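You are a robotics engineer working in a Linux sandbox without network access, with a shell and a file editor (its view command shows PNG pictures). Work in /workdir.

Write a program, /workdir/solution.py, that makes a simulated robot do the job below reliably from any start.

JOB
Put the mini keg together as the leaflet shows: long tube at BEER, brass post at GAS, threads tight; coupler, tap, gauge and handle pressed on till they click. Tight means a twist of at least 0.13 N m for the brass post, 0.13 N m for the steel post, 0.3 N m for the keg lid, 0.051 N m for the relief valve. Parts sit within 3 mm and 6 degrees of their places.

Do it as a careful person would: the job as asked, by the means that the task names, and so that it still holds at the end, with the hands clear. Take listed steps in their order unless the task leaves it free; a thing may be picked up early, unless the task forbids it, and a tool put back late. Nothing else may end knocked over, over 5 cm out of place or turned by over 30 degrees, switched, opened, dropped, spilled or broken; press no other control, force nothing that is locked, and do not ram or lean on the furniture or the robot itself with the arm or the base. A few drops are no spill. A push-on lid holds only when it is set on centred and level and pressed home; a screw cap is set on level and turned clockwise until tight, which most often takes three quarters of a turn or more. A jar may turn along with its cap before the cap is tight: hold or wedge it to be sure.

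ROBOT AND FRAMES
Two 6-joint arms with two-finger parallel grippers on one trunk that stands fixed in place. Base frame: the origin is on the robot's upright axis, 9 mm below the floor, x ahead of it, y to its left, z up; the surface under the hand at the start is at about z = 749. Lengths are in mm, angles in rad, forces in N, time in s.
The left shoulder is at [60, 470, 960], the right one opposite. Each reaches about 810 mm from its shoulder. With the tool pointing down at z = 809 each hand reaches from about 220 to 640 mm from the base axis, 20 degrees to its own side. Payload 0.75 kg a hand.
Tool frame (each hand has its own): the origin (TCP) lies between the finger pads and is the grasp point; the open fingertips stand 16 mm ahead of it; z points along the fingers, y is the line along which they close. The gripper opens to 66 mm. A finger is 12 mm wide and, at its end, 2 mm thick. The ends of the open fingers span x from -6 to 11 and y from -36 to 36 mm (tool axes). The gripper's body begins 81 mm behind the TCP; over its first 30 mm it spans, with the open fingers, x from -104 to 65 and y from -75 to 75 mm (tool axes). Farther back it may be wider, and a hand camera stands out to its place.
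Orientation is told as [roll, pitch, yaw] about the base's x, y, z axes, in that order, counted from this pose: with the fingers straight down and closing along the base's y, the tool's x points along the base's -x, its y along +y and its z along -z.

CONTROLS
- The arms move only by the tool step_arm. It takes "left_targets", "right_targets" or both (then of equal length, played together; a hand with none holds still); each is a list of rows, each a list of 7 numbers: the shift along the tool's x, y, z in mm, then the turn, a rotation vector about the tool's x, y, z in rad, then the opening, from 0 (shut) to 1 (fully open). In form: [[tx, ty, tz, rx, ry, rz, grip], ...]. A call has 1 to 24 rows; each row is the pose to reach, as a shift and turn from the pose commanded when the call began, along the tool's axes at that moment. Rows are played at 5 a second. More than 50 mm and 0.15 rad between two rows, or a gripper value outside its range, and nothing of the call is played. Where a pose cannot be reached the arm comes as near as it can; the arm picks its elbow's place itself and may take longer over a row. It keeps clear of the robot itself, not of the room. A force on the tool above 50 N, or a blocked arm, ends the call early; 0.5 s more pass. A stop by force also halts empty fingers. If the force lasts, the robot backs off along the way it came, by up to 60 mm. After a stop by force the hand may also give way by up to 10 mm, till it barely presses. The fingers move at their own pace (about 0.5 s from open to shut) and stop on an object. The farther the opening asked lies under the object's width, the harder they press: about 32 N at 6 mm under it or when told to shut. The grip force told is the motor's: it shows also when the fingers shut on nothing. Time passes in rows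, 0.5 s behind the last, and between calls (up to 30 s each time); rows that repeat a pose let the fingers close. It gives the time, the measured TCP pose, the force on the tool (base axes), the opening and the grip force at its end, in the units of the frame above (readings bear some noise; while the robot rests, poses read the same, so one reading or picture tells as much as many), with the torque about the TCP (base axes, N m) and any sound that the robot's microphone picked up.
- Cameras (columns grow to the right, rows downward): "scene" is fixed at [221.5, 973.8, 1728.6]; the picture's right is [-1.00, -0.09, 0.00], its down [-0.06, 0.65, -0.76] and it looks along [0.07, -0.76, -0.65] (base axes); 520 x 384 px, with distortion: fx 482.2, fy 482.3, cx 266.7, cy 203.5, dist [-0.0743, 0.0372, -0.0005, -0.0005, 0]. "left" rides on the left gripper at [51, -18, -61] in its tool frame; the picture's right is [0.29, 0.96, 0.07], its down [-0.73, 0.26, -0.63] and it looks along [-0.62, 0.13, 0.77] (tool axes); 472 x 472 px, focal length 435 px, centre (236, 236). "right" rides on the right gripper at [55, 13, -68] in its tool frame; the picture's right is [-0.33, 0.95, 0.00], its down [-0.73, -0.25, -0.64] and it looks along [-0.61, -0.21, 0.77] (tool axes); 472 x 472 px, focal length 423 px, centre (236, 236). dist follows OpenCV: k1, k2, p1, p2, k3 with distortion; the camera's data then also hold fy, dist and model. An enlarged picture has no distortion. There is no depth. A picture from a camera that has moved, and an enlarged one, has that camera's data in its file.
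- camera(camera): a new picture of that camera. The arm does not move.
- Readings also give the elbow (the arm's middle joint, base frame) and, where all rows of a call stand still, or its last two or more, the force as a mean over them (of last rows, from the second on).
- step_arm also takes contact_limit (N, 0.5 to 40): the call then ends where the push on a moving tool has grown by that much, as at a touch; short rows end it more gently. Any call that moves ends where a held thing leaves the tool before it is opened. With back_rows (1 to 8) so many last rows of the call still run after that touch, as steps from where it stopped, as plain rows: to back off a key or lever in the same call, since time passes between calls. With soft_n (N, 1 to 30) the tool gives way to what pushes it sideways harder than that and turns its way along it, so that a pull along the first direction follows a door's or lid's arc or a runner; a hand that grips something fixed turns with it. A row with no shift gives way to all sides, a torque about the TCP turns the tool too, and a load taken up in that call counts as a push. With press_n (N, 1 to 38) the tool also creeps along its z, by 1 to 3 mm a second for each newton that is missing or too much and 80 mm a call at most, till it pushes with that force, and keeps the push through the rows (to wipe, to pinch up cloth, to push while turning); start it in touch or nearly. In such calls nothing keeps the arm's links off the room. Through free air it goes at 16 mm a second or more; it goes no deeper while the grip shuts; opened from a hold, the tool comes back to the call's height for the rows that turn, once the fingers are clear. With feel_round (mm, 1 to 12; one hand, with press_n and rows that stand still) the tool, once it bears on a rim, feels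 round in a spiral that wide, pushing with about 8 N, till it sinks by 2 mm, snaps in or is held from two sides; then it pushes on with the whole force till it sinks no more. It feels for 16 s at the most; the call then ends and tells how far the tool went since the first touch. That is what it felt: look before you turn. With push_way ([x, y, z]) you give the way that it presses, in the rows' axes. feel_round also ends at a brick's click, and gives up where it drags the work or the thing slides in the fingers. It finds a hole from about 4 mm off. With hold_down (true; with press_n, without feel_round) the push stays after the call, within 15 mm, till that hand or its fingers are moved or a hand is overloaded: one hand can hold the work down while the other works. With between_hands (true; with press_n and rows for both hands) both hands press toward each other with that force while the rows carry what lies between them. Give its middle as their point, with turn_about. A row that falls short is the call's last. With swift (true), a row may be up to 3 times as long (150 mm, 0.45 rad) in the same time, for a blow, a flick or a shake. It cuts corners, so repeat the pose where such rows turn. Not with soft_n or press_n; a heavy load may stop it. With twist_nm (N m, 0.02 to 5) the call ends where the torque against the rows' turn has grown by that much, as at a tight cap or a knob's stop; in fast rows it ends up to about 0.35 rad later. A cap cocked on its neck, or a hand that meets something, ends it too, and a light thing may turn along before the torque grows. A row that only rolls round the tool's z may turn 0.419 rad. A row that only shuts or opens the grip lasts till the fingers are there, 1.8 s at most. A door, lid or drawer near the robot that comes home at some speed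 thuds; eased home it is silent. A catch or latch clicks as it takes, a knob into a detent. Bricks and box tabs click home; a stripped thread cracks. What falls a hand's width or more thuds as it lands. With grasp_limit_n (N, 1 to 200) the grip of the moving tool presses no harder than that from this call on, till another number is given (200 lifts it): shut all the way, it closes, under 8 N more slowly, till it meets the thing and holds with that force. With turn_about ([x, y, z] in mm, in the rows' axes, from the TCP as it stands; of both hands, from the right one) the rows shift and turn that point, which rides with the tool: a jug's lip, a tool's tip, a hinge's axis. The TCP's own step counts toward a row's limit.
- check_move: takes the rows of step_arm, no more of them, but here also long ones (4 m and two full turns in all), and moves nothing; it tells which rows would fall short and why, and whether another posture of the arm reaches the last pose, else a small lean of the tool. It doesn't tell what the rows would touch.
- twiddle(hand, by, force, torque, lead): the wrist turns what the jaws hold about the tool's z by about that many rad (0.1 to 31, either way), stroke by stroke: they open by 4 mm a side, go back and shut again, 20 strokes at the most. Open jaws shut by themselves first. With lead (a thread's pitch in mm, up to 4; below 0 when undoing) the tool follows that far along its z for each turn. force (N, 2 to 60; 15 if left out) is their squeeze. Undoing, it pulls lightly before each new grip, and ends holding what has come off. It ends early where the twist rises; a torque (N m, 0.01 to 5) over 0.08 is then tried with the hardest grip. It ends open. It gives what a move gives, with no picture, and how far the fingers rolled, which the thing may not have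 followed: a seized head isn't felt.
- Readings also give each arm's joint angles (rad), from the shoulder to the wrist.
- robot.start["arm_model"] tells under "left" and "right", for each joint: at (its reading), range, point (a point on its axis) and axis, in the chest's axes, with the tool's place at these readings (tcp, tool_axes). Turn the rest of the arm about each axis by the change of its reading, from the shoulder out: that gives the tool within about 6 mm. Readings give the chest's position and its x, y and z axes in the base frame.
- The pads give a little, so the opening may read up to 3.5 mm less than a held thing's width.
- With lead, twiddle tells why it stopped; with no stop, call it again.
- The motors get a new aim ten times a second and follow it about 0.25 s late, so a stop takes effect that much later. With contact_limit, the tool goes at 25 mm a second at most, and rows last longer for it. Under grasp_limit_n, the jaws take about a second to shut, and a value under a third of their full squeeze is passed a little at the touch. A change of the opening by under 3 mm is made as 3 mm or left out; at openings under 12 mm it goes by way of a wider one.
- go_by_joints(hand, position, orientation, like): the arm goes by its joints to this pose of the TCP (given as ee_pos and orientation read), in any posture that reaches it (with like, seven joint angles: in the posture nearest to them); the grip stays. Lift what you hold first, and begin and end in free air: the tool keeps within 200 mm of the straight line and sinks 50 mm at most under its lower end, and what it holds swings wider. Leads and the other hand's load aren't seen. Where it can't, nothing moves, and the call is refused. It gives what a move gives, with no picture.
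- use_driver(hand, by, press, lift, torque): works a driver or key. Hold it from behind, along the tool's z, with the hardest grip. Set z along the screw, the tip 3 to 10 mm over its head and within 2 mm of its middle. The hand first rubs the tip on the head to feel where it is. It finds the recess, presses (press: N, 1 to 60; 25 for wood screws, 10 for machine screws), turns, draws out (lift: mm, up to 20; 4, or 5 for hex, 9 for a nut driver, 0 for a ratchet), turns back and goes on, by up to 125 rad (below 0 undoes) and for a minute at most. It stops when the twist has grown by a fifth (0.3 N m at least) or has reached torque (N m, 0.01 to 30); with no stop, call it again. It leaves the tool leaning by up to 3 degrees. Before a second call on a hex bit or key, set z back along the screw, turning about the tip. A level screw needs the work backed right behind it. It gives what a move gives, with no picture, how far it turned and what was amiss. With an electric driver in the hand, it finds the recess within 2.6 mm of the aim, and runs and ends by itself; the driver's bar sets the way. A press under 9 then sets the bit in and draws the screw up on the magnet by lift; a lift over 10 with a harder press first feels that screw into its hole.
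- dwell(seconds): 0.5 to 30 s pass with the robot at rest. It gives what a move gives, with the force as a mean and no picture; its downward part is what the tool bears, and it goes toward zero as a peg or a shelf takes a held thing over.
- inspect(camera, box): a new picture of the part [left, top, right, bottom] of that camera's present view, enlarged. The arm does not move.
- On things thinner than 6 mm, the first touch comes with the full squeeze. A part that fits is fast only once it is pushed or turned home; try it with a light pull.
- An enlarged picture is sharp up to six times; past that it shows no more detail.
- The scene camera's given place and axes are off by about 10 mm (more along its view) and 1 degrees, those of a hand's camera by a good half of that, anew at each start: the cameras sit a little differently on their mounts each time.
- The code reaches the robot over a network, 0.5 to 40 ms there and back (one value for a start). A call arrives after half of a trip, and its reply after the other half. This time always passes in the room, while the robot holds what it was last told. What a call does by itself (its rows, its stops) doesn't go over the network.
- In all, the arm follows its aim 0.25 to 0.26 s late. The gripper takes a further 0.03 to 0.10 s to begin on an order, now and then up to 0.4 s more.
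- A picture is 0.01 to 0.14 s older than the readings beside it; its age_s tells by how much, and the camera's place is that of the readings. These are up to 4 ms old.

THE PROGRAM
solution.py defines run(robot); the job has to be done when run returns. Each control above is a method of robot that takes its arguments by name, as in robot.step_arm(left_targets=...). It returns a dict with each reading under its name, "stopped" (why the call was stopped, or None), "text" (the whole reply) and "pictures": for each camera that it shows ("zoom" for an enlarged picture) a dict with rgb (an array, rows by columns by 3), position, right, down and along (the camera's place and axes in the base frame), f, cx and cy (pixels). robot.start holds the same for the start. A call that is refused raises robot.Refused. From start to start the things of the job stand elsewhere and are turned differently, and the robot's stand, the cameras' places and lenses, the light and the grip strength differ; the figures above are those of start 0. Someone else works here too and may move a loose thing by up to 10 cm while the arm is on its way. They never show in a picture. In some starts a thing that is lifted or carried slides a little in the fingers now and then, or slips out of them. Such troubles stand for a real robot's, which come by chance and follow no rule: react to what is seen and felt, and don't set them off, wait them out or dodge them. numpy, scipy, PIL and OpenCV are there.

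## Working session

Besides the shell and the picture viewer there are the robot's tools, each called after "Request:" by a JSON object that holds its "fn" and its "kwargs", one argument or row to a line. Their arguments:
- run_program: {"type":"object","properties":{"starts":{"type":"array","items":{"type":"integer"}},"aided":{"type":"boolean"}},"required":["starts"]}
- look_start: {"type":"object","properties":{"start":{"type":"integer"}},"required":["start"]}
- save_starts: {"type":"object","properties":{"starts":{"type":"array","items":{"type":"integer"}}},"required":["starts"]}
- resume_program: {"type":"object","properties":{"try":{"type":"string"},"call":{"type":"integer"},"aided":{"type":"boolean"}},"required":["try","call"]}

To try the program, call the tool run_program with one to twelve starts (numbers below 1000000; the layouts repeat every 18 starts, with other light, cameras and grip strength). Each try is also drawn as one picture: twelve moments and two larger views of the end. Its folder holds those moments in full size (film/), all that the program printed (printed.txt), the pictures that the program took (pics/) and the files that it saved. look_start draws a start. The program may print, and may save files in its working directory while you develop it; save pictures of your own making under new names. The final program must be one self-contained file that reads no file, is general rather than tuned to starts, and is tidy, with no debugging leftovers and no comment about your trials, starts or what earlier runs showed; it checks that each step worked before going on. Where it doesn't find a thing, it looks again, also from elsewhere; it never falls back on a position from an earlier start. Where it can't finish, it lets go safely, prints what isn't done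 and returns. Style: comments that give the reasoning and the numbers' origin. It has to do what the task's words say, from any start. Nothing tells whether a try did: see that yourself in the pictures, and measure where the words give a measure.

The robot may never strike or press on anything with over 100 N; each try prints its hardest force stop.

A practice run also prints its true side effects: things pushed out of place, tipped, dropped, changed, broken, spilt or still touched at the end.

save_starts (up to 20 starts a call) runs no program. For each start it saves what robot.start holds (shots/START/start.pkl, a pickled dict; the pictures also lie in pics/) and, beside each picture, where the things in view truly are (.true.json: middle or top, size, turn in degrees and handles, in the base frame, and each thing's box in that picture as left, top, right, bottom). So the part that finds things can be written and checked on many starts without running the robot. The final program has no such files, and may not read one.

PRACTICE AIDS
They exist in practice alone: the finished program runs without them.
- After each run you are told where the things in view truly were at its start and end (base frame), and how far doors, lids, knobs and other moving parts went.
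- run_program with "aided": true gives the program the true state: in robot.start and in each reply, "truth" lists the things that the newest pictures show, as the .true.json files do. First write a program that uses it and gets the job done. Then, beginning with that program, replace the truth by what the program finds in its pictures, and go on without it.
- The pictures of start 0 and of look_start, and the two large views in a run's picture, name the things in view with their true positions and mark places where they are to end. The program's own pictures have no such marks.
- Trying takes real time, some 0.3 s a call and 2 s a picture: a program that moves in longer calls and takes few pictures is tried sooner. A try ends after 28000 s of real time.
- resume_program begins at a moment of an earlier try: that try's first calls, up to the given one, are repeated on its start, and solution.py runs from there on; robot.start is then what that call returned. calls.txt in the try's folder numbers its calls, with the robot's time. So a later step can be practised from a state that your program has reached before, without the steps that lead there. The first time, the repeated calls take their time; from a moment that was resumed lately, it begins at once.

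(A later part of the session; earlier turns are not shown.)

```bash
cd /workdir && cat src/45_arm.py
```

```text
# ---------------------------------------------------------------------------
# Driving one arm.
# ---------------------------------------------------------------------------
STIFFNESS = np.array([70, 300, 300, 12, 45, 10])  # N m a radian, from the torques read against the joints' lags
# How far the readings trail the commands, fitted to free moves: each joint's sag for a metre of lever that elbow, wrist
# and tool have about it, and its friction, which grows by a share of that sag.
SAG = np.array([(0, 0, 0), (25, 23, 17), (0, 11, 10), (0, 0, 41), (0, 0, 20), (0, 0, 0)]) * 1e-3
FRICTION, LOAD_FRICTION = np.array([2.6, 8.2, 6.5, 2.3, 3.2, 2.7]) * 1e-3, np.array([0, 0.5, 0.15, 0.1, 0.5, 0])
SCATTER = np.array([1.3, 4, 4, 4, 4, 4]) * 1e-3  # of the joints, after like moves


def camera_pose(data):
    u, _, v = np.linalg.svd(np.array([data["right"], data["down"], data["along"]], float).T)
    return pose(u @ v, data["position"])


def legs(postures):
    """The stretches between postures. A straight wrist can't tell its two rolls apart, so it passes that alone."""
    points = [postures[0]]
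    for start, end in zip(postures, postures[1:]):
        if start[4] * end[4] < 0:
            straight = start + (end - start) * start[4] / (start[4] - end[4])
            points += [straight + np.eye(6)[4] * np.sign(joints[4]) * STRAIGHT_WRIST for joints in (start, end)]
        points.append(end)
    return list(zip(points, points[1:]))


class Arm:
    """One arm with its gripper and camera.

    The robot reads and commands poses of an ideal arm (self.ideal); the calibrated
    chain (self.chain) tells where the tool truly is. Joint readings link the two.
    """

    def __init__(self, robot, side, room):
        self.robot, self.side, self.room = robot, side, room
        self.sign = 1 if side == "left" else -1
        self.signs = np.array([-self.sign, 1, 1, -self.sign, 1, -self.sign])  # the left arm counts its rolls the other way
        self.shoulder = np.array([60.0, 470.0 * self.sign, 960.0])
        self.ideal = self.chain = Chain(self.shoulder)
        self.held = None
        self.engaged = False  # whether the fingers are round or on something
        self.balked = False  # whether its last journey was cut short
        self.way = np.zeros(6)  # the direction in which each joint was last driven
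        self.lead = np.zeros(6)
        self.read(robot.start)
        self.command = self.joints - self.lag(self.joints, self.way)
        self.opening = self.width
        self.lens = robot.camera(camera=side)["pictures"][side]
        self.mount = self.given_mount = inv(self.tool) @ camera_pose(self.lens)
        room.arms.append(self)

    def read(self, reply):
        side = self.side
        T = pose(Rotation.from_euler("xyz", reply[side + "_orientation"]).as_matrix() @ DOWN, reply[side + "_ee_pos"])
        coarse = np.delete(reply[side + "_joint angles"], 2) * self.signs  # the pose is read more finely than these
        self.joints = self.ideal.nearest(T, coarse) if abs(coarse[4]) > 0.05 else coarse
        self.force, self.torque = np.array(reply[side + "_contact_force"]), np.array(reply[side + "_torque"])
        self.width, self.reply = reply[side + "_grip_width"], reply
        if self.held:
            self.held.T = self.tool @ self.held.in_hand
        if self.room.at_work and "snap" in str(reply.get("heard")):
            self.room.at_work.clicked = True

    @property
    def eye(self):
        return apply(self.tool, self.mount[:3, 3])

    @property
    def tool(self):
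        return self.chain.tool(self.joints)

    def lag(self, joints, way):
        """Reading less command, for joints that were driven that way."""
        elbow, wrist, T = self.ideal.links(joints + 1e-3 * np.eye(7, 6))
        heights = np.c_[elbow[:, 2], wrist[:, 2], T[:, 2, 3]]
        sag = ((heights[6] - heights[:6]) * SAG).sum(1)
        return sag - way * (FRICTION + LOAD_FRICTION * np.abs(sag))

    def call(self, control, **arguments):
        try:
            self.read(control(**arguments))
        except self.robot.Refused as refusal:
            raise Trouble(f"the {self.side} arm was refused a move: {refusal}") from None
        return self.reply

    def step(self, poses, **options):
        """One call of step_arm through poses of the ideal arm."""
        back = inv(self.ideal.tool(self.command))
        rows = [[*(back @ T)[:3, 3], *rotvec(back @ T), min(self.opening / WIDEST, 1.0)] for T in poses]
        return self.call(self.robot.step_arm, **{self.side + "_targets": np.array(rows).tolist()}, **options)

    def follow(self, path, rest=0, **options):
        """Drive through the postures, leading each joint by its friction. Gives why it stopped early, or None."""
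        commands, last = [self.command], self.joints
        for joints in path:
            moving = np.abs(joints - last) > 5e-4
            self.way = np.where(moving, np.sign(joints - last), self.way)
            last = np.where(moving, joints, last)
            goal = np.where(last != self.joints, last - self.lag(last, self.way), self.command)
            # A row may span 50 mm and 0.15 rad; the joints are also kept slow.
            size = difference(self.ideal.tool(goal), self.ideal.tool(commands[-1]))
            count = int(max(norm(size[:3]) / 46, norm(size[3:]) / 0.14, np.abs(goal - commands[-1]).max() / 0.2)) + 1
            commands += list(np.linspace(commands[-1], goal, count + 1)[1:])
        commands = commands[1:] + commands[-1:] * rest
        start = self.joints
        for first in range(0, len(commands), 24):
            batch = np.array(commands[first:first + 24])
            stopped = self.step(self.ideal.tool(batch), **options)["stopped"]
            self.command = batch[-1]
            if stopped or np.abs(self.joints - self.command).max() > 0.15:
                self.forget_command()
                return stopped or "the arm did not follow"
        # Rows count from the robot's last command, which is never told: keep its estimate in step.
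        self.command = self.command + 0.5 * (last != start) * (self.joints - last)
        return None

    def forget_command(self):
        """After a stop the robot commands the pose that it measures."""
        self.way, self.command = np.zeros(6), self.joints

    def drive(self, path, rest=0):
        stopped = self.follow(path, rest)
        if stopped:
            raise Trouble(f"the {self.side} arm was stopped: {stopped}")

    def line(self, T, step=12.0, rest=0):
        """Go straight toward the pose T, as far as the joints allow."""
        path = self.chain.line(self.joints, T, step)
        smooth = np.abs(np.diff(path, axis=0, prepend=[self.joints])).max(1) < 1.0
        self.drive(path[np.minimum.accumulate(smooth & (leeway(path) > -0.1))], rest)

    def hop(self, command):
        """Go to a near command by the joints. That ends within 0.3 mm of the same place each time; rows scatter by 1 mm."""
        T = self.ideal.tool(command)
        self.call(self.robot.go_by_joints, hand=self.side, position=T[:3, 3].tolist(),
                  orientation=Rotation.from_matrix(T[:3, :3] @ DOWN).as_euler("xyz").tolist(),
                  like=np.insert(command * self.signs, 2, 0).tolist())
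        self.command = command
        if self.reply["stopped"]:
            self.forget_command()
            raise Trouble(f"the {self.side} arm was stopped: {self.reply['stopped']}")

    def reach(self, T, near=None):
        """The posture for a pose that is like the present posture, or like the one given."""
        near = self.joints if near is None else near
        joints = self.chain.nearest(T, near)
        if leeway(joints) < -0.06 or np.abs(joints - near)[:5].max() > 1.5:
            raise Trouble(f"the {self.side} arm does not reach the work")
        return joints

    def aim(self, T, point, onward, tolerance, tries=5):
        """Come to the pose T so that a point of the tool is exact, ready to glide on in the direction onward.

        Every joint takes a run-up from the side it will come from, so its friction
        lags it alike each time, and the miss of one try corrects the next.
        """
        goal = self.reach(T)
        behind = self.chain.nearest(shifted(T, -3 * onward), goal)
        self.way = np.where(goal >= behind, 1, -1)
        self.lead = self.lag(goal, self.way)
        run_up = behind - self.way * 0.007 + self.lead - self.lag(goal, -self.way)
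        for attempt in range(tries):
            self.hop(run_up - self.lead)
            self.hop(goal - self.lead)
            miss = apply(self.tool, point) - apply(T, point)
            log("   aim", miss)
            if norm(miss - 0.6 * (miss @ onward) * onward) < tolerance:
                break
            if norm(miss) > 15:
                raise Trouble(f"something is in the {self.side} arm's way")
            self.lead = self.lead + np.clip(self.joints - goal, -0.02, 0.02) * (0.6 if attempt else 1.0)

    def glide(self, T):
        """Go on to a near pose with the lead that the last aim found."""
        self.hop(self.reach(T) - self.lead)

    def haul(self, T):
        """Go to a near pose in any direction."""
        goal = self.reach(T)
        self.reverse(np.where(np.abs(goal - self.joints) > SCATTER, np.sign(goal - self.joints), self.way))
        self.hop(goal - self.lead)

    def reverse(self, way):
        """Change the lead for joints that are now to be driven another way."""
        self.lead = self.lead + self.lag(self.joints, way) - self.lag(self.joints, self.way)
        self.way = way

    def levers(self, joints, point):
        """Each joint's torque (N m) for a newton that a point of the tool presses down with."""
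        heights = carried(np.r_[point, 0][None], self.chain.tool(joints + 1e-3 * np.eye(7, 6)))[:, 0, 2]
        return heights[6] - heights[:6]

    def bear(self, T, point, force):
        """Press straight down with a point of the tool, keeping the pose T but for its height.

        The joints are springs, so each is commanded on by its share of the load. A command that just lies
        deeper would load them unevenly, and tilt the tool and shove the keg.
        """
        goal = self.reach(shifted(T, EZ * (apply(self.tool, point) - apply(T, point))))
        levers = self.levers(goal, point)
        self.reverse(np.where(np.abs(levers) > 0.03, np.sign(levers), self.way))
        give = (self.joints - goal) * [0, 0, 0, 1, 1, 0]
        self.lead = self.lead + 0.5 * (give - np.clip(give, -0.008, 0.008))
        self.hop(goal - self.lead + force * levers / STIFFNESS)

    def relax(self):
        """Command the place where the arm is, so that it neither creeps on nor springs when it lets go."""
        self.way = np.zeros(6)
        self.lead = self.lag(self.joints, self.way)
        with contextlib.suppress(Trouble):  # a stop relaxes it just as well
            self.hop(self.joints - self.lead)

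    def roll(self, angle, step, **options):
        """Turn the last joint alone. Gives why it stopped early, or None."""
        count = int(abs(angle) / step) + 1
        commands = np.linspace(self.command, self.command + np.eye(6)[5] * angle, count + 1)[np.r_[1:count + 1, count]]
        for first in range(0, len(commands), 24):
            batch = commands[first:first + 24]
            if self.step(self.ideal.tool(batch), **options)["stopped"]:
                self.forget_command()
                break
            self.command = batch[-1]
        return self.reply["stopped"]

    def grip(self, opening, **options):
        self.opening = opening
        return self.step([self.ideal.tool(self.command)] * 2, **options)

    def balls(self, joints, opening=None, load=None):
        """Balls that cover gripper, load and arm in the postures."""
        elbow, wrist, T = self.chain.links(np.atleast_2d(joints))
        local = GRIPPER + GRIPPER_SPREAD * np.reshape(max(self.width, self.opening) if opening is None else opening, (-1, 1, 1))
        if load is not None:
            local = np.vstack([local[0], load])
        links = np.stack([elbow + (end - elbow) * share for end in (wrist, self.shoulder) for share in np.arange(0, 1, 0.17)], 1)
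        return np.concatenate([carried(local, T), np.concatenate([links, np.full(links.shape[:2] + (1,), 40)], -1)], 1)

    def clearance(self, joints, ignore=(), opening=None, load=None, enough=60.0):
        """For each posture, how far the arm is from the room and from the other arm."""
        balls = self.balls(joints, opening, load)
        gaps = self.room.clearance(balls, ignore, enough)
        for other in self.room.arms:
            if other is not self and other not in ignore:
                theirs = other.balls(other.joints)[0]
                near = balls[:, :, 1] * other.sign > (theirs[:, 1] * other.sign).min() - 110 - enough
                apart = np.full(near.shape, np.inf)
                apart[near] = (cdist(balls[near][:, :3], theirs[:, :3]) - theirs[:, 3]).min(1) - balls[near][:, 3]
                gaps = np.minimum(gaps, apart.min(1) - 30)  # the robot refuses to bring its arms much nearer than that
        return gaps

    def sweep(self, start, end):
        """Postures evenly spaced in the joints, a row apart."""
        tools = self.chain.tool(np.linspace(start, end, 9))
        shift = norm(np.diff(tools[:, :3, 3], axis=0)).max() * 8
        turn = np.linalg.norm(np.diff(tools[:, :3, :3], axis=0), axis=(1, 2)).max() * 8 / np.sqrt(2)
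        return np.linspace(start, end, int(max(shift / 40, turn / 0.13, np.abs(end - start).max() / 0.18)) + 2)[1:]

    def route(self, goal, margin=35.0):
        """The legs of a free way to a posture: straight in the joints if it can be, else by way of postures higher up."""
        load = carried(self.held.balls, self.held.in_hand) if self.held else None
        ends = np.array([self.joints, goal])
        end_places, end_gaps = self.chain.tool(ends)[:, :3, 3], self.clearance(ends, load=load)

        def free(start, end):
            path = self.sweep(start, end)
            path = np.linspace(start, end, 2 * len(path) + 1)
            if outreach(path).min() < min(0.2, outreach(ends).min() - 0.01):
                return False
            # Near an end that is itself close to something, the margin grows with the distance from that end.
            away = norm(self.chain.tool(path)[:, None, :3, 3] - end_places)
            return np.all(self.clearance(path, load=load) >= np.minimum((end_gaps - 2 + 0.2 * away).min(1), margin))

        chance = self.room.chance
        for attempt in np.roll(np.arange(300), -60 * self.balked):
            vias = ends + chance.normal(0, 0.004 * attempt ** 0.8, (2, 6)) * [1, 1, 1, 2, 2, 2]
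            vias[:, 1] -= chance.uniform(0.5, 1) * min(0.07 + 0.03 * attempt, 0.8) / (1 + 3 * (attempt % 3 == 0))  # this lifts the hand
            way = legs([ends[0], *vias, goal] if attempt else ends)
            sound = leeway(vias).min() > 0 and np.abs(vias[:, 4]).min() > STRAIGHT_WRIST
            if (sound or not attempt) and all(free(*leg) for leg in way):
                return way
        raise NoWay(f"the {self.side} arm has no free way")

    def travel(self, goal, rest=2):
        way, path, self.balked = self.route(goal), [], True
        for start, end in way:
            if start[4] * end[4] < 0:
                self.drive(path)
                self.hop(self.command + end - start)
                path = []
            else:
                path += list(self.sweep(start, end))
        self.drive(path, rest)
        self.balked = False

    def look(self, point=None, span=0.0):
        """A picture, enlarged so as to show span mm round the point."""
        camera = self.tool @ self.mount
        full = self.lens["rgb"].shape[0]
        corner, size = np.zeros(2), full
        if point is not None:
            local = apply(inv(camera), point)
            depth = max(local[2], 20.0)
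            size = int(np.clip(span * self.lens["f"] / depth, full / 6, full))
            middle = local[:2] / depth * self.lens["f"] + [self.lens["cx"], self.lens["cy"]]
            corner = np.clip(middle - size / 2, 0, full - size)
        corner = corner.astype(int)
        reply = self.robot.inspect(camera=self.side, box=np.r_[corner, corner + size].tolist())
        picture = Picture(reply["pictures"]["zoom"], camera)
        cover_fingers(picture, self.room.arms)
        return picture


def cover_fingers(picture, arms, holder=None):
    """Mark the fingers as unseen. Of the holder's, only one that stands in front of what it holds."""
    picture.free[:], picture.cache = 1, {}
    for arm in arms:
        for side, finger in zip((1, -1), fingers(arm.width)):
            corners = apply(arm.tool, np.vstack([finger[:4], finger[:4] + 1.4 * (finger[4:] - finger[:4])]))
            behind = arm is holder and side * apply(inv(arm.tool), picture.eye)[1] < arm.width / 2
            if not behind and apply(inv(picture.camera), corners)[:, 2].min() > 1:
                picture.cover(corners)
```

```bash
cd /workdir && cat src/60_grasps.py src/65_handling.py
```

```text
# ---------------------------------------------------------------------------
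# Choosing grasps. A lying part has to be stood up on its way, so the grasp must
# suit both the place where it lies and the place where it goes.
# ---------------------------------------------------------------------------
PINCH = np.array([3.0, 0.0, 11.0])  # the middle of the pads, 5 mm behind their ends
BACK_OFF = 40.0  # the hand comes and goes along its fingers from this far
LIFT = 45.0  # clears the rack, which is up to 33 mm high
SPINS = np.arange(24) * np.pi / 12


def turns_about_z(angles):
    T = np.zeros((len(angles), 4, 4)) + np.eye(4)
    T[:, :3, :3] = spins(EZ, angles)
    return T


def opening_for(width, play=14):
    return np.minimum(width + play, WIDEST)


def pinch_pose(height, spin, tilt, flip):
    R = rz(spin) @ ry(-tilt) @ DOWN @ rz(flip)
    return pose(R, EZ * height - R @ PINCH)


@functools.lru_cache(maxsize=None)
def list_grasps(part, scale):
    """Rows of tool pose in the part's frame, width, family and cost.

    Grasps of a round part that differ only by a spin about its axis are one family.
    """
    rows = []
    asides = (SEAL_WALL, -SEAL_WALL) if part.name == "seal" else (0,)
    choices = itertools.product(PINCHES[part.name], np.radians(np.arange(0, 151, 10)), (0, np.pi), asides, (False, True))
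    for family, ((height, width, drawback), tilt, flip, aside, shallow) in enumerate(choices, 1):
        if shallow and (tilt < 0.5 or part.name in ("seal", "lid")):
            continue
        # Where the table is in the way, the pads' leading corner passes the part's axis by only 2 to 3.4 mm.
        short = shallow * (5 * (np.sin(tilt) + abs(np.cos(tilt))) - np.clip(width * scale / 2 - 1.8, 2, 3.4))
        near = part.skin[np.abs(part.skin[:, 2] - height * scale) < 45]
        for number, spin in enumerate(SPINS):
            T = shifted(pinch_pose(height * scale, spin, tilt, flip) @ at(0, aside * scale, 0), -short * direction(spin, 0))
            # What the closing fingers, taken 1 mm wider, meet first must be the pinch, not a flange or a barb.
            x, y, z = apply(inv(T), near).T
            behind = 16 - z
            between = (behind > -1) & (x > -2.8 - 0.344 * behind) & (x < 9.3 + 0.2 * behind)
            if aside or abs(2 * np.max((np.abs(y) - 0.05 * behind)[between], initial=0) + 0.3 - width * scale) < 1.2:
                cost = tilt * {"seal": 3.0, "lid": 1.0}.get(part.name, 0.05)  # flat parts are best taken from above
                cost += drawback + 1.5 * shallow
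                rows.append((T, width * scale, family * len(SPINS) + number * (part.name in POINTED), cost))
    return rows


class Grasps:
    """All grasps of a part. The one in which it is held, if it is, comes first."""

    def __init__(self, room, part):
        rows = list_grasps(part, room.scale)
        for arm in room.arms:
            if arm.held is part:
                turns = turns_about_z(SPINS[:1] if part.name in POINTED else SPINS)
                rows = [(turn @ inv(part.in_hand) @ at(0, 0, -2), arm.width, 0, 0.0) for turn in turns] + rows  # 2 mm are forgiven
        self.poses, self.widths, self.families, self.costs = map(np.array, zip(*rows))

    def best_of_family(self, costs):
        best = np.full(self.families.max() + 1, np.inf)
        np.minimum.at(best, self.families, costs)
        return best[self.families]


def reach_costs(arm, tools, openings, rise, ignore, back=BACK_OFF):
    """How awkward each tool pose is (infinite where it can't be worked in), and the posture for it.

    The hand must also be free to back off from there and to rise. A stretched elbow is dear, as it moves in jerks.
    """
    stations = np.stack([tools, tools @ at(0, 0, -back), at(0, 0, rise) @ tools, at(0, 0, rise / 3) @ tools], 1)
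    joints = np.swapaxes(arm.chain.solutions(stations), 1, 2)
    room_left, bend = leeway(joints).min(2), np.abs(joints[..., 4]).min(2)
    costs = (0.05 / (np.abs(room_left) + 0.05) + 0.2 / np.maximum(bend - 0.2, 0.01)
             + 0.15 / np.maximum(joints[:, :, [0, 3], 2].min(2) - 0.35, 0.1) ** 2 + 0.02 * norm(joints[:, :, 0] - arm.joints))
    costs[(room_left < 0) | (bend < STRAIGHT_WRIST + 0.05) | (np.ptp(joints, axis=2).max(2) > 1.2)] = np.inf
    rows, branch = np.arange(len(tools)), costs.argmin(1)
    costs, joints, openings = costs[rows, branch], joints[rows, branch], np.broadcast_to(openings, len(tools))
    for station in range(stations.shape[1]):
        left = np.flatnonzero(np.isfinite(costs))
        if len(left):
            balls = arm.balls(joints[left, station], openings[left])
            balls[..., 3] += np.where(balls[..., 3] > 0, 6, 0)  # the fingers may come nearer than the body
            gaps = arm.room.clearance(balls, ignore, 15.0)
            costs[left] += np.where(gaps > 1.2, 1.0 / np.maximum(gaps, 1), np.inf)
    return costs, joints[:, 0]


def free_spots(room, part, count, keep_off=None):
    """Places on the table with room round them, spread over where the arms work best."""
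    spots = np.array(list(itertools.product(np.arange(250, 570, 25), np.arange(-550, 551, 25), [room.table])))
    gaps = room.clearance(np.c_[spots + 5 * EZ, np.zeros(len(spots))][:, None], [part, "table"], 100.0)
    gaps = np.minimum(gaps, on_grid(distance_to(~room.top), spots) - 20)
    gaps = np.minimum(gaps, room.keg.distance(spots + 5 * EZ) - 25)
    if keep_off is not None:
        gaps = np.minimum(gaps, keep_off(spots) - 40)
    spots, gaps = spots[gaps > 50], gaps[gaps > 50]
    merits, chosen = gaps - 0.1 * np.abs(spots[:, 1]), []
    while len(chosen) < count and np.isfinite(merits).any():
        chosen.append(spots[merits.argmax()])
        merits[norm(spots - chosen[-1]) < 130] = -np.inf
    return chosen


def table_poses(part, spots):
    """Poses in which a part can be put down at the spots, each with its extra cost."""
    yaws = turns_about_z(SPINS[::2])
    face = [part.name in POINTED, part.name in POINTED, 1]
    lying = sorted((rest for rest in part.rests if abs(rest[2, 2]) < 0.5), key=lambda rest: norm((rest - part.T)[2, :3] * face))
    poses = [(yaw @ rest, 1.0) for yaw in yaws for rest in lying[:1]]
    if part.name not in TOPPLY:
        slender = part.length > 4 * part.shape[0].r[2]
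        poses += [(yaw, 2.0 if slender else 0.5) for yaw in (yaws if part.name in POINTED else yaws[:1])]
    if part.in_hand is not None:  # the last resort for one that has swung: just as it hangs under an upright hand
        hanging = pose(DOWN) @ part.in_hand
        lowest = min(apply(hanging, part.skin)[:, 2].min(), -16)
        poses += [(yaw @ at(0, 0, -lowest) @ hanging, 8.0) for yaw in yaws[::3]]
    return [(at(*spot) @ T, cost) for spot in spots for T, cost in poses]


def stopovers(room, part):
    """Poses in which a part can be put down to be taken anew."""
    found = table_poses(part, free_spots(room, part, 5))
    if part.name not in TOPPLY + ("seal", "lid", "short tube"):
        # Beside the neck a level hand has room, as its body hangs over the keg's edge.
        found += [(room.keg.T @ at(0, side * 60 * room.scale, 0) @ T, cost + 0.5)
                  for side in (1, -1) for T, cost in table_poses(part, [np.zeros(3)])
                  if T[2, 2] == 1 and (side * T[1, 1] < 0.6 or part.name != "tap")]
    return found


class Move:
    """One arm's way with a part: the grasp, the pose to bring it to, and the postures at both ends."""

    def __init__(self, room, part, goals, rise):
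        """Plan the first move of the cheapest way to one of the goals, which are poses with extra costs."""
        grasps = Grasps(room, part)

        def reach(T, height, wanted, play=14):
            costs, postures = np.full(wanted.shape, np.inf), np.zeros(wanted.shape + (6,))
            for side, arm in enumerate(room.arms):
                pick = wanted[side]
                if pick.any() and norm(T[:3, 3] - arm.shoulder) < 830 + part.length:
                    costs[side, pick], postures[side, pick] = reach_costs(
                        arm, T @ grasps.poses[pick], opening_for(grasps.widths[pick], play), height, [part])
            costs += grasps.costs
            return costs, postures, np.array([grasps.best_of_family(row) for row in costs])

        every = np.ones((2, len(grasps.poses)), bool)
        for play in (14, 7):  # where the room is tight, the fingers open less
            here, there, _ = reach(part.T, LIFT, every & (part.in_hand is None), play)
            if np.isfinite(here).any():
                break
        here[[arm.held is part for arm in room.arms], 0] = 0
        for arm, grasp in part.shunned:
            here[room.arms.index(arm)] += 2.0 * (norm((grasps.poses - grasp)[:, :3, 2]) < 0.3)
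        takeable = np.isfinite([grasps.best_of_family(row) for row in here])
        places, onward = goals, [cost for _, cost in goals]
        ends = [reach(T, rise, takeable) for T, _ in goals]
        if min(cost + (here + end[2]).min() for end, cost in zip(ends, onward)) > 5:
            stops = stopovers(room, part)
            places, onward = goals + stops, onward + [np.inf] * len(stops)
            ends = [reach(T, rise, every) for T, _ in goals] + [reach(T, LIFT, every) for T, _ in stops]
            for _ in range(2):  # up to two stopovers
                best = np.min([cost + end[2] for end, cost in zip(ends, onward)], axis=0)
                onward[len(goals):] = [cost + (end[2] + best).min() for end, (_, cost) in zip(ends[len(goals):], stops)]
        totals = np.array([cost + here + end[2] for end, cost in zip(ends, onward)])
        end, side, first = np.unravel_index(totals.argmin(), totals.shape)
        self.cost = totals.min()
        if not np.isfinite(self.cost):
            raise Unreachable(f"no grasp brings the {part.name} to its place")
        last = np.where(grasps.families == grasps.families[first], ends[end][0][side], np.inf).argmin()
        self.arm, self.final = room.arms[side], end < len(goals)
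        self.grasp, self.width, self.opening = grasps.poses[first], grasps.widths[first], opening_for(grasps.widths[first], play)
        self.target = places[end][0] @ grasps.poses[last] @ inv(self.grasp)
        self.postures = there[side, first], ends[end][1][side, last]
        log("plan", part.name, self.arm.side, self.cost, self.final, "tilt", np.arccos(-self.grasp[2, 2]), self.width, self.target[:3, 3], self.target[2, 2])
# ---------------------------------------------------------------------------
# Picking up, carrying and putting down.
# ---------------------------------------------------------------------------
def approach(arm, tool, joints, opening, back=BACK_OFF):
    """Come to the back-off pose of a grasp."""
    park(other_arm(arm))
    arm.opening = opening
    arm.travel(arm.chain.nearest(tool @ at(0, 0, -back), joints))


def close_in(arm, tool, tolerance=0.8):
    """Go in along the fingers, making sure of the aim before they pass the part."""
    arm.engaged = True
    arm.aim(tool @ at(0, 0, -18), PINCH, tool[:3, 2], tolerance)
    for _ in range(3):  # a stretched arm takes a while to settle
        arm.glide(tool)
        miss = apply(arm.tool, PINCH) - apply(tool, PINCH)
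        log("   in", miss)
        if miss @ tool[:3, 2] > -0.8:
            break
    if norm(miss) > 6:
        raise Trouble(f"something is in the {arm.side} fingers' way")
    arm.relax()


def squeeze(arm, width, name, force=200):
    """Shut the fingers on something of that width."""
    before = arm.tool
    arm.grip(0, grasp_limit_n=force)
    log("squeeze", name, arm.width, width, difference(arm.tool, before)[:3])
    if not max(width - 5, 0.8) < arm.width < width + 3.5:
        raise Trouble(f"the fingers missed the {name}")


def let_go(arm, back=BACK_OFF):
    """Open the fingers and draw them back."""
    width, part = arm.width, arm.held
    arm.relax()
    plays = [12] if arm.opening < width - 2 else []
    if part:
        part.in_hand = arm.held = None
        # A quick release flicks a light part, so the fingers ease off first. But the seal must be free before it can tip.
        plays = [20] if part.name == "seal" else [-2, 2.5, 12]
    for play in plays:
        if width + play > arm.opening:
            arm.grip(min(width + play, WIDEST))
    arm.engaged = False
    arm.line(arm.tool @ at(0, 0, -back), 8, 1)


def pick_up(room, part, move):
    arm = move.arm
    approach(arm, part.T @ move.grasp, move.postures[0], move.opening)
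    # It may have been moved meanwhile.
    picture = arm.look(apply(part.T @ move.grasp, PINCH), 100)
    fit = locate([picture], part.shape, part.T, 5, spread([1, 1, 0.3], [0.01, 0.01, 0.03]), room.solids(part.centre, [part]))
    log("relook", fit.score, fit.count, difference(fit.T, part.T))
    if fit.score < 0.28 or norm(apply(fit.T, part.middle) - part.centre) > 4:
        raise Trouble(f"the {part.name} is no longer where it was")
    part.T = fit.T
    close_in(arm, part.T @ move.grasp)
    squeeze(arm, move.width, part.name, 10 if part.name == "seal" else 200)
    part.in_hand, arm.held = inv(arm.tool) @ part.T, part
    part.in_hand[1, 3] -= apply(part.in_hand @ move.grasp, PINCH)[1]  # the fingers centre it
    arm.line(shifted(arm.tool, EZ * LIFT), 8)
    arm.engaged = False


def lower(arm, tool, point, beyond):
    """Glide down to a pose, keeping a point of the tool on its line, and on by up to beyond till something holds it up."""
    goal, correction, wanted, forces = apply(tool, point), np.zeros(3), np.inf, [arm.force[2]]
    for count in range(30):
        miss = apply(arm.tool, point) - goal
        # Sticking joints alone can hold the arm back by several mm, but they don't read as an upward force.
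        behind, push = miss[2] - wanted, arm.force[2] - np.median(forces)
        if miss[2] < 0.5 - beyond or behind > (0.5 if push > 4.5 else 3 if push > 2 else 5 if miss[2] < 1.5 else 10):
            break
        forces.append(arm.force[2])
        if count and norm(miss[:2]) > 0.5:
            correction = np.clip(correction - 0.7 * miss * [1, 1, 0], -2, 2)
        wanted = min(wanted, miss[2]) - np.clip(min(miss[2], wanted), 2, 2 if behind > 2.5 else 5 if count < 5 else 20)
        arm.haul(shifted(tool, correction + EZ * wanted))
        log("   lower", apply(arm.tool, point) - goal, wanted, arm.force)
    return apply(arm.tool, point)[2] - goal[2]


def fit_in_hand(room, arm, pictures):
    """Measure how the part sits in the fingers, where it may have slid or swung about the pinch."""
    part, pinch = arm.held, apply(arm.tool, PINCH)
    others = room.solids(part.place, [part])
    for picture in pictures:
        cover_fingers(picture, room.arms, arm)
    best = Fit(part.T)
    soft = part.name == "seal"  # it also droops from the pinched place, by up to 0.2 rad
    prior = spread([2, 0.7, 2], 0.1 if soft else [0.03, 0.06, 0.03], arm.tool[:3, :3])
    for reach, swung in [(3, 0)] + [(3 if soft else 10, swung) for swung in (0, 0.2, -0.2, 0.4, -0.4, 0.6, -0.6, 0.8, -0.8)]:
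        for droop in (0, 0.08, -0.08, 0.16, -0.16, 0.24, -0.24) if soft else [0]:
            T = turned_about(part.T, rot(arm.tool[:3, :2] @ [droop, swung]), pinch)
            pivot = lever(pinch - T[:3, 3])
            fit = locate(pictures, part.shape, T, reach, pivot.T @ prior @ pivot, others)
            fit.score *= ramp(colour_match(pictures, part, fit.T, others), -0.1, 0.5)
            if fit.score > best.score + 0.03:
                best = fit
        if best.score > (0.4 if soft else 0.5):
            break
    log("  in hand", best.score, best.count, colour_match(pictures, part, best.T, others), difference(best.T, part.T), apply(inv(room.keg.T), best.T[:3, 3]) / room.scale)
    if best.score < 0.2:
        raise Lost(f"the {part.name} is not seen in the fingers")
    part.T, part.in_hand = best.T, inv(arm.tool) @ best.T


def keg_views(room, watcher, point, span):
    """A close picture of a point on the keg from each hand, the watcher's first, both set right by the keg itself."""
    keg = room.keg
    wide, near = [[arm.look(middle, size) for arm in (watcher, other_arm(watcher))]
                  for middle, size in (((point + keg.place) / 2, 230), (point, span))]
    if not (refit_keg(room, wide) or refit_keg(room, wide[:1])):
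        raise Trouble("the keg is no longer where it was")
    for pair in zip(wide, near):
        # What is left of a camera's error shifts keg and part alike, so the keg tells it.
        own = fit_outline(pair, keg.shape, keg.T, spread(0.5, 0.002), room.solids(keg.place, [keg]), (5, 3, 2, 1.3, 1))
        for picture in pair if own.score > 0.5 else ():
            picture.camera = keg.T @ inv(own.T) @ picture.camera
    return near


def put_down(room, part, move):
    arm = move.arm
    arm.travel(arm.chain.nearest(shifted(move.target, EZ * 30) @ inv(part.in_hand), move.postures[1]))
    pictures = [arm.look(part.centre, part.length + 50)]
    if abs(move.target[2, 2]) > 0.9:  # to be stood up it has to be upright, which one camera tells poorly
        with contextlib.suppress(Trouble):
            watch(other_arm(arm), part.centre, 0.5, [part], pictures[0].eye - part.centre)
            pictures.append(other_arm(arm).look(part.centre, part.length + 50))
    with contextlib.suppress(Lost):  # then it is put down by feel
        fit_in_hand(room, arm, pictures)
    tool = workable(arm, move.target, 10)
    arm.engaged = True
    arm.aim(shifted(tool, EZ * 8), PINCH, -EZ, 2.0)
    lower(arm, tool, PINCH, 3)
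    let_go(arm)


def workable(arm, target, rise):
    """The tool pose that brings the held part to the target, if the hand still fits there."""
    tool = target @ inv(arm.held.in_hand)
    joints = np.array([arm.reach(shifted(tool, EZ * height)) for height in (0, rise)])
    if arm.clearance(joints, [other_arm(arm)], opening_for(arm.width - 2)).min() < -1:
        raise Trouble(f"the {arm.held.name} has slid too far in the fingers")
    return tool


def bring(room, part, goals, rise):
    """Get the part into a hand that can take it to one of the goals. Gives that last move."""
    for _ in range(6):
        if part.in_hand is None and not (part in room.things and (part.perched or examine(room, part))):
            find_keg(room)
            survey(room)
            if not (part in room.things and examine(room, part)):
                raise Trouble(f"the {part.name} is not found")
        part.perched = False
        move = Move(room, part, goals(), rise)
        if part.in_hand is None:
            part.shunned.append((move.arm, move.grasp))
            pick_up(room, part, move)
            part.shunned.pop()
        if move.final:
            return move
        put_down(room, part, move)
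    raise Trouble(f"the {part.name} gets no nearer to its place")


def set_aside(room, part, keep_off=None):
    put_down(room, part, bring(room, part, lambda: table_poses(part, free_spots(room, part, 6, keep_off)), LIFT))


def drag(room, thing, pinches, target):
    """Slide and turn an upright thing toward the target, as far as one grasp allows."""
    way = difference(target, thing.T)
    count = int(max(norm(way[:3]) / 15, abs(way[5]) / 0.2)) + 1
    stations = [nudged(thing.T, way * share) for share in np.arange(1, count + 1) / count]
    grasps, widths = map(np.array, zip(*pinches))
    options, heavy = [], thing is room.keg
    riders = room.fitted if heavy else []
    for arm in room.arms:
        costs, postures = reach_costs(arm, thing.T @ grasps, opening_for(widths), 0, [] if heavy else [thing], 30)
        costs += 2 + 2 * grasps[:, 2, 2]  # from above, a turn is the wrist's alone
        for index in np.flatnonzero(np.isfinite(costs)):
            path = np.vstack([postures[index], arm.chain.solutions(stations @ grasps[index])[:, int(postures[index, 4] < 0)]])
            fine = (leeway(path[1:]) > 0.1) & (np.abs(path[1:, 4]) > 0.4) & (np.abs(np.diff(path, axis=0)).max(1) < 0.6)
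            steps = np.minimum.accumulate(fine).sum()
            # Pulled across the line of the pads, the keg swings about that line and tips instead of sliding.
            across = norm(np.cross(arm.chain.tool(path[:steps + 1])[:, :3, 1], unit(way[:3]))).max() * heavy
            options.append((costs[index] + 6 * (1 - steps / count) + 12 * across ** 4, steps, arm, index, path))
    for _, steps, arm, index, path in sorted(options, key=lambda option: option[0]):
        if steps and arm.clearance(path[:steps + 1], [thing, *riders, other_arm(arm)], opening_for(widths[index])).min() > 2:
            break
    else:
        raise Trouble(f"no grasp moves the {thing.name}")
    log("drag", thing.name, arm.side, way, steps, count, "tilt", np.arccos(-grasps[index][2, 2]))
    approach(arm, thing.T @ grasps[index], path[0], opening_for(widths[index]), 30)
    if not refit_keg(room, [arm.look()], 3):
        raise Trouble("the keg is no longer where it was")
    close_in(arm, thing.T @ grasps[index])
    squeeze(arm, widths[index], thing.name, 200 if heavy else 12)
    start = arm.tool
    for share in np.arange(1, steps + 1) / count:
        # The keg is heavier than the payload, so it stays on the table; a slight pull upward eases it along.
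        arm.haul(shifted(nudged(thing.T, way * share), EZ * (5 if heavy else 0)) @ inv(thing.T) @ start)
        log("   haul", difference(arm.tool, nudged(thing.T, way * share) @ inv(thing.T) @ start), arm.force, arm.torque)
        rise = arm.tool[2, 3] - start[2, 3]
        if rise > 8:  # it is tipping all the same: set it back on its foot
            arm.haul(shifted(arm.tool, -rise * (EZ + unit(way[:3]) * KEG_HEIGHT / KEG_RADIUS)))
            break
    arm.relax()
    moved = arm.tool @ inv(start) @ thing.T
    let_go(arm, 30)
    return pose(rz(heading(moved[:3, 0])), np.r_[moved[:2, 3], thing.place[2]])
```

```bash
cd /workdir && cat src/70_setting.py src/72_fastening.py
```

```text
# ---------------------------------------------------------------------------
# Setting a part on its seat, guided by both hand cameras.
# ---------------------------------------------------------------------------
Sitting = collections.namedtuple("Sitting", "off height tilt spin")


def sitting(room, seat, T):
    """How far a part's axis is off the mouth of its seat, how high the part is (as in SEATS), and how it is turned."""
    local = inv(room.seat_pose(seat, seat.entry)) @ T
    place, axis = local[:3, 3], local[:3, 2]
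    return Sitting(norm(np.cross(place, axis)), seat.entry + place[2] / room.scale, angle_between(axis, EZ), heading(local[:3, 0]))


def fit_seal(room, part, pictures):
    """The best fit of the seal round the neck, be it flat, cocked or hanging over the rim. Its colour tells which."""
    others = room.solids(room.keg.place, [part])
    starts = [room.seat_pose(part.seat, height) @ pose(rz(angle)) @ pose(ry(tilt), EX * off * room.scale)
              for off, height, tilt in SEAL_SITS for angle in (SPINS[::2] if off else [0])]
    starts.sort(key=lambda T: -colour_match(pictures, part, T, others))
    fits = [refine(pictures, part.shape, T, spread(3, [0.08, 0.08, 0.3]), others) for T in starts[:8]]
    for fit in fits:
        fit.score *= ramp(colour_match(pictures, part, fit.T, others), 0, 0.75)
    best = max(fits, key=lambda fit: fit.score)
    log("  on seat", part.name, best.score, best.count, colour_match(pictures, part, best.T, others), np.array(sitting(room, part.seat, best.T)))
    return best


def fit_on_seat(room, part, pictures):
    """The best fit of a part anywhere between the mouth of its seat and home."""
    if part.name == "seal":
        return fit_seal(room, part, pictures)
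    seat, best = part.seat, Fit(part.T)
    others = room.solids(room.seat_pose(seat, seat.entry)[:3, 3], [part])
    upright = pose(rz(sitting(room, seat, part.T).spin))
    lean = 0.01 if "tube" in part.name else 0.05
    for height in np.arange(seat.home, seat.entry + 2, 9):
        T = room.seat_pose(seat, height) @ upright
        pivot = lever(T[:3, 2] * part.length * ("tube" in part.name))  # of a tube, only the top shows
        fit = locate(pictures, part.shape, T, 6, pivot.T @ spread([1, 1, 4], [lean, lean, 0.3]) @ pivot, others)
        # The rim of an empty port looks like the flange of a tube 2 mm below its home.
        if fit.score > best.score and fit.count > 15 and sitting(room, seat, fit.T).height > seat.home - 1.2:
            best = fit
        if best.score > 0.55:
            break
    log("  on seat", part.name, best.score, best.count, colour_match(pictures, part, best.T, others), np.array(sitting(room, seat, best.T)))
    return best


def unseated(room, part, how):
    """Count a part as loose again, to be picked up from where it was just seen. Gives the trouble to raise."""
    room.fitted.remove(part)
    part.done, part.perched = False, part in room.things
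    return Trouble(f"the {part.name} {how}")


def seated(room, part, fit):
    """Whether the fit shows the part sitting so that it can be fastened."""
    sits = sitting(room, part.seat, fit.T)
    centred = sits.off < 13 if part.name == "seal" else sits.off < 3 and sits.tilt < 0.12
    return fit.score > 0.28 and sits.height < part.seat.loose + 2.5 and centred


def check_seat(room, part):
    """Measure how a fitted part sits, from above with the nearer arm and from the side with the other.

    One that is gone or sits wrongly, also at a second look from elsewhere, is loose again.
    """
    middle = room.seat_pose(part.seat, max(part.seat.home + part.middle[2] / room.scale, 13))[:3, 3]
    near, far = arms_near(room, middle)
    beside, fits = None, []
    for _ in range(2):
        for arm in sorted(room.arms, key=lambda arm: norm(arm.eye - middle)):
            watch(arm, middle, 0.9 if arm is near else 0.4, [room.keg, part], beside)
            beside = (arm.eye - middle) * [1, 1, 0]
        fits.append(fit_on_seat(room, part, keg_views(room, far, middle, 110)))
        if seated(room, part, fits[-1]):
            part.T = fits[-1].T
            return sitting(room, part.seat, part.T)
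        beside = rz(0.8) @ beside
    best = max(fits, key=lambda fit: fit.score)
    part.T = best.T
    if best.score < 0.28:
        room.forget(part)
    raise unseated(room, part, "does not sit on its seat")


def check_poppet(room, post, pictures):
    """The last chance to see that the poppet still stands, before the post covers it."""
    poppet = next(part for part in room.fitted if part.seat[:2] == ("poppet", post.seat.x))
    if not seated(room, poppet, fit_on_seat(room, poppet, pictures)):
        room.forget(poppet)
        raise unseated(room, poppet, "is not seen on its tube")


def drop_seal(room, arm):
    """Lower the seal's far side beside the neck, and draw the pinched side just past the rim.

    It has to fall from there: a finger that went down inside it would drag it up again.
    """
    tool = shifted(arm.tool, -4.5 * EZ)
    arm.glide(tool)
    rim = apply(room.keg.T, EZ * NECK_HEIGHT * room.scale)
    pad = min((apply(tool, finger[:2]) - rim for finger in fingers(arm.width)), key=lambda edge: norm(edge.mean(0)[:2]))
    out = pad.mean(0) * [1, 1, 0]
    pull = min(NECK_RADIUS * room.scale + 1 - norm(out), 2)  # drawn farther, it springs back over the rim
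    arm.aim(shifted(tool, unit(out) * pull + EZ * (1.1 - pad[:, 2].min())), PINCH, -EZ, 0.35)


def set_on(room, part):
    seat, keg = part.seat, room.keg
    depth = (seat.entry - seat.loose) * room.scale
    slack = 10 if "tube" in seat.name else min(2.5, seat.entry - seat.loose)  # how far it may drop when it is let go
    play = 0.7 if "tube" in seat.name else 1.0 if seat.name == "seal" else 0.45  # how far off its seat's axis it goes on
    turns = wrap(SPINS) if part.name in POINTED else [0]  # one that goes on turned is set right afterwards

    def goals():
        return [(room.seat_pose(seat, seat.loose) @ pose(rz(turn)), 0.3 * abs(turn) + 0.5 * (abs(turn) > 0.1)) for turn in turns]

    move = bring(room, part, goals, depth + 18)
    arm, watcher = move.arm, other_arm(move.arm)
    target, sits = inv(keg.T) @ move.target, None
    if seat.name == "seal":  # its far side goes over the neck first
        target = target @ pose(rot(0.1 * unit(np.cross(apply(move.grasp, PINCH), EZ))))
    for attempt in range(14):
        tool, origin = keg.T @ target @ inv(part.in_hand), part.in_hand[:3, 3]
        mouth = room.seat_pose(seat, seat.entry)[:3, 3]
        if sits and sits.height < seat.entry + 0.5:  # it is held up on the way in
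            arm.line(shifted(arm.tool, EZ * ((seat.entry - sits.height) * room.scale + 12)), 6, 1)
        elif not sits or norm(difference(tool, arm.tool)[3:]) > 0.12:  # it is not there yet, or has swung in the fingers
            park(watcher)
            arm.travel(arm.reach(shifted(tool, EZ * (depth + 18)), move.postures[1]))
            watch(watcher, mouth + 5 * EZ, 0.4, [part, keg], (arm.eye - mouth) * [1, 1, 0])
        elif sits.off > play + 0.07 * attempt or sits.height > seat.entry + 6:
            arm.aim(shifted(workable(arm, keg.T @ target, depth), EZ * (depth + 3)), origin, -EZ, 0.4)
        elif seat.name == "seal":
            drop_seal(room, arm)
            break
        else:
            for _ in range(4):  # where it meets a rim, it is lifted a little and tried again: the hand's scatter searches
                short = lower(arm, tool, origin, 1 if seat.name in THREADS or seat.name == "poppet" else 0)
                if short < slack:
                    break
                arm.haul(shifted(tool, EZ * (short + 8)))
        pictures = keg_views(room, watcher, mouth + 10 * EZ, 70 + 2 * part.shape[0].r.max())
        fit_in_hand(room, arm, pictures)
        sits = sitting(room, seat, part.T)
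        log("  sits", np.array(sits))
        if "post" in part.name and sits.height > seat.entry:
            check_poppet(room, part, pictures)
        if sits.height < seat.loose + slack and sits.off < max(slack, 2.5) and sits.tilt < 0.25 and seat.name != "seal":
            break
    else:
        raise Trouble(f"the {part.name} does not go on")
    room.fitted.append(part)
    let_go(arm)
# ---------------------------------------------------------------------------
# Screwing parts tight and pressing them home.
# ---------------------------------------------------------------------------
def tighten(arm, needed):
    """Turn on in small steps with the full grip. Gives whether the twist was well over the needed one.

    The reading includes about 0.05 N m of the wrist's own friction. Bearing down keeps the keg from turning along.
    """
    arm.relax()
    start, twists = arm.tool, [0, 0]
    for step, angle in enumerate(np.arange(0.02, 0.8, 0.01 + 0.05 * needed), 1):  # finer for a small thread, which might strip
        arm.bear(start @ turned_about(np.eye(4), rz(angle), PINCH), PINCH, min(1.5 * step, 50 * needed))
        twists.append(arm.torque[2])
        log("   tighten", step, difference(arm.tool, start), arm.force, arm.torque[2], arm.width)
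        surely = max(sorted(twists)[-2], max(twists) - 0.05)  # one reading alone may be noise
        if surely > 1.2 * needed + 0.08:
            break
    return surely > needed + 0.08


def screw(room, part):
    """Run a part down its thread, nearly a turn to the stroke, with the wrist's axis right over it."""
    seat, (needed, tips, force) = part.seat, THREADS[part.name]
    height, width = check_seat(room, part).height, PINCHES[part.name][0][1] * room.scale
    arm = arms_near(room, part.place)[0]

    def posture():
        joints = arm.chain.solutions(pose(DOWN, room.seat_pose(seat, height + tips)[:3, 3] + 16 * EZ))[0]
        return np.r_[joints[:5], LOWEST[5] + 0.15]

    approach(arm, arm.chain.tool(posture()), posture(), opening_for(width), 30)
    snug = False
    for stroke in range(9):
        # The pads' middle is beside the wrist's axis; for the last twist it is they that are centred.
        close_in(arm, arm.chain.tool(posture()) @ at(-PINCH[0] * snug, 0, 0), 0.6)
        squeeze(arm, width, part.name, 200 if snug else force)
        if snug:
            snug, tight = False, tighten(arm, needed)
        else:
            arm.bear(arm.tool, np.zeros(3), 3)  # else the thread draws the keg up off the table, and it spins along
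            stopped = arm.roll(HIGHEST[5] - 0.1 - arm.joints[5], 0.3, twist_nm=0.04 + 0.2 * needed)
            snug, tight = bool(stopped) or stroke > 3, False  # the threads are 2.7 to 3.5 turns long
        log("stroke", part.name, snug, tight, arm.joints[5], arm.torque[2], apply(inv(room.seat_pose(seat, height + tips)), apply(arm.tool, EZ * 16)))
        let_go(arm, 30)
        if tight:
            break
        if not refit_keg(room, [arm.look()], 4):
            raise Trouble("the keg has turned along")
        height = max(height - 1.4, seat.home)
    else:
        raise Trouble(f"the {part.name} does not get tight")
    if check_seat(room, part).height > seat.home + 1.3:
        raise Trouble(f"the {part.name} is not down its thread")


def push(room, part, top, opening, headings):
    """Set the fingertips on the top of a part. Gives the arm, its pose and the point of it that touches.

    They open along one of the headings, the earlier the better, and lean where the arm would not reach otherwise.
    """
    choices = list(itertools.product(enumerate(headings), (0, np.pi), np.arange(-0.6, 0.61, 0.1)))
    points = np.array([(3.25 + 5 * np.sign(round(lean, 2)), 0, 16) for *_, lean in choices])  # the tips' lower corner
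    tools = np.array([pose(rz(angle + flip + np.pi / 2) @ DOWN @ ry(-lean), top) @ at(*-point)
                      for ((_, angle), flip, lean), point in zip(choices, points)])
    extra = np.array([0.05 * rank + 4 * abs(lean) for (rank, _), _, lean in choices])
    options = []
    for arm in room.arms:
        costs, postures = reach_costs(arm, tools, opening, 25, [part, room.keg], 0)
        best = np.argmin(costs + extra)
        options.append((costs[best] + extra[best], arm, tools[best], points[best], postures[best]))
    cost, arm, tool, point, posture = min(options, key=lambda option: option[0])
    if not np.isfinite(cost):
        raise Trouble(f"no hand reaches the top of the {part.name}")
    log("push", part.name, arm.side, cost, np.arccos(-tool[2, 2]), posture)
    park(other_arm(arm))
    arm.opening = opening
    arm.travel(arm.reach(shifted(tool, EZ * 25), posture))
    arm.grip(opening, grasp_limit_n=200)
    arm.engaged = True
    return arm, tool, point


def turn_right(room, part):
    """Turn a part on its seat till it points as in the leaflet. Gives how it sits."""
    for attempt in range(4):
        sits = check_seat(room, part)
        if part.name not in POINTED or abs(sits.spin) < 0.04 + 0.015 * attempt:
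            return sits
        pinches = [(T, width) for T, width, _, cost in list_grasps(part, room.scale) if cost < 0.2]
        part.T = drag(room, part, pinches, room.seat_pose(part.seat, sits.height))
    raise Trouble(f"the {part.name} does not turn")


def click_on(room, part):
    top, opening = np.multiply(PUSHES[part.name], room.scale)
    sits = turn_right(room, part)
    if not part.clicked:
        # The gauge's top is a crest along its y: fingertips that open along it lie across it.
        headings = heading(room.keg.T[:3, 1]) + np.array(sorted(SPINS[:12] - np.pi / 2, key=abs))
        arm, tool, point = push(room, part, apply(room.seat_pose(part.seat, sits.height), EZ * top), opening, headings)
        arm.aim(shifted(tool, EZ * 3), point, -EZ, 0.7)
        arm.glide(tool)
        for force in range(0, 45, 4):  # push fits take up to 28 N
            if part.clicked or arm.force[2] > 40 or norm(apply(arm.tool, point) - apply(tool, point)) > 6:
                break
            arm.bear(tool, point, force)
            log("   bear", force, apply(arm.tool, point) - apply(tool, point), arm.force, part.clicked)
        arm.bear(tool, point, 0)
        arm.line(shifted(tool, EZ * 25), 8, 1)
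        arm.engaged = False
        turn_right(room, part)
    if not part.clicked:
        raise Trouble(f"the {part.name} has not clicked")


def flatten_seal(room, part):
    """Stroke a cocked seal down the neck on both sides till it lies flat."""
    angle, neck = 0, 2 * NECK_RADIUS * room.scale
    for attempt in itertools.count():
        sits = check_seat(room, part)
        if sits.height < 1.5 and sits.tilt < 0.06:
            return
        if attempt == 5:
            raise unseated(room, part, "hangs on the neck's rim")
        angle = heading(part.T[:3, 2]) if sits.tilt > 0.1 else angle + np.pi / 3
        top = room.seat_pose(part.seat, 5.5)[:3, 3]
        arm, tool, point = push(room, part, top, neck + 1.7, angle + np.array([0, 0.3, -0.3, 0.6, -0.6]))
        if sits.tilt > 0.32 or sits.height > 12:  # it hangs over the rim: opening fingers shove it off from inside
            arm.grip(4)
            arm.aim(shifted(tool, EZ * ((NECK_HEIGHT - 5.5) * room.scale + 1.5)), point, -EZ, 0.5)
            arm.grip(neck - 4)
            log("  spread", arm.width, neck - 4, arm.force)
            arm.grip(neck - 20)
            arm.line(shifted(tool, EZ * 25), 8)
            arm.grip(neck + 1.7)
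        arm.aim(shifted(tool, EZ * 20), point, -EZ, 0.5)
        lower(arm, tool, point, 0)
        arm.line(shifted(tool, EZ * 30), 8, 1)
        arm.engaged = False


def fasten(room, part):
    if part.name in THREADS:
        screw(room, part)
    elif part.name in PUSHES:
        click_on(room, part)
    elif part.name == "seal":
        flatten_seal(room, part)
    elif check_seat(room, part).height > part.seat.home + 2:
        raise unseated(room, part, "has not dropped home")
```

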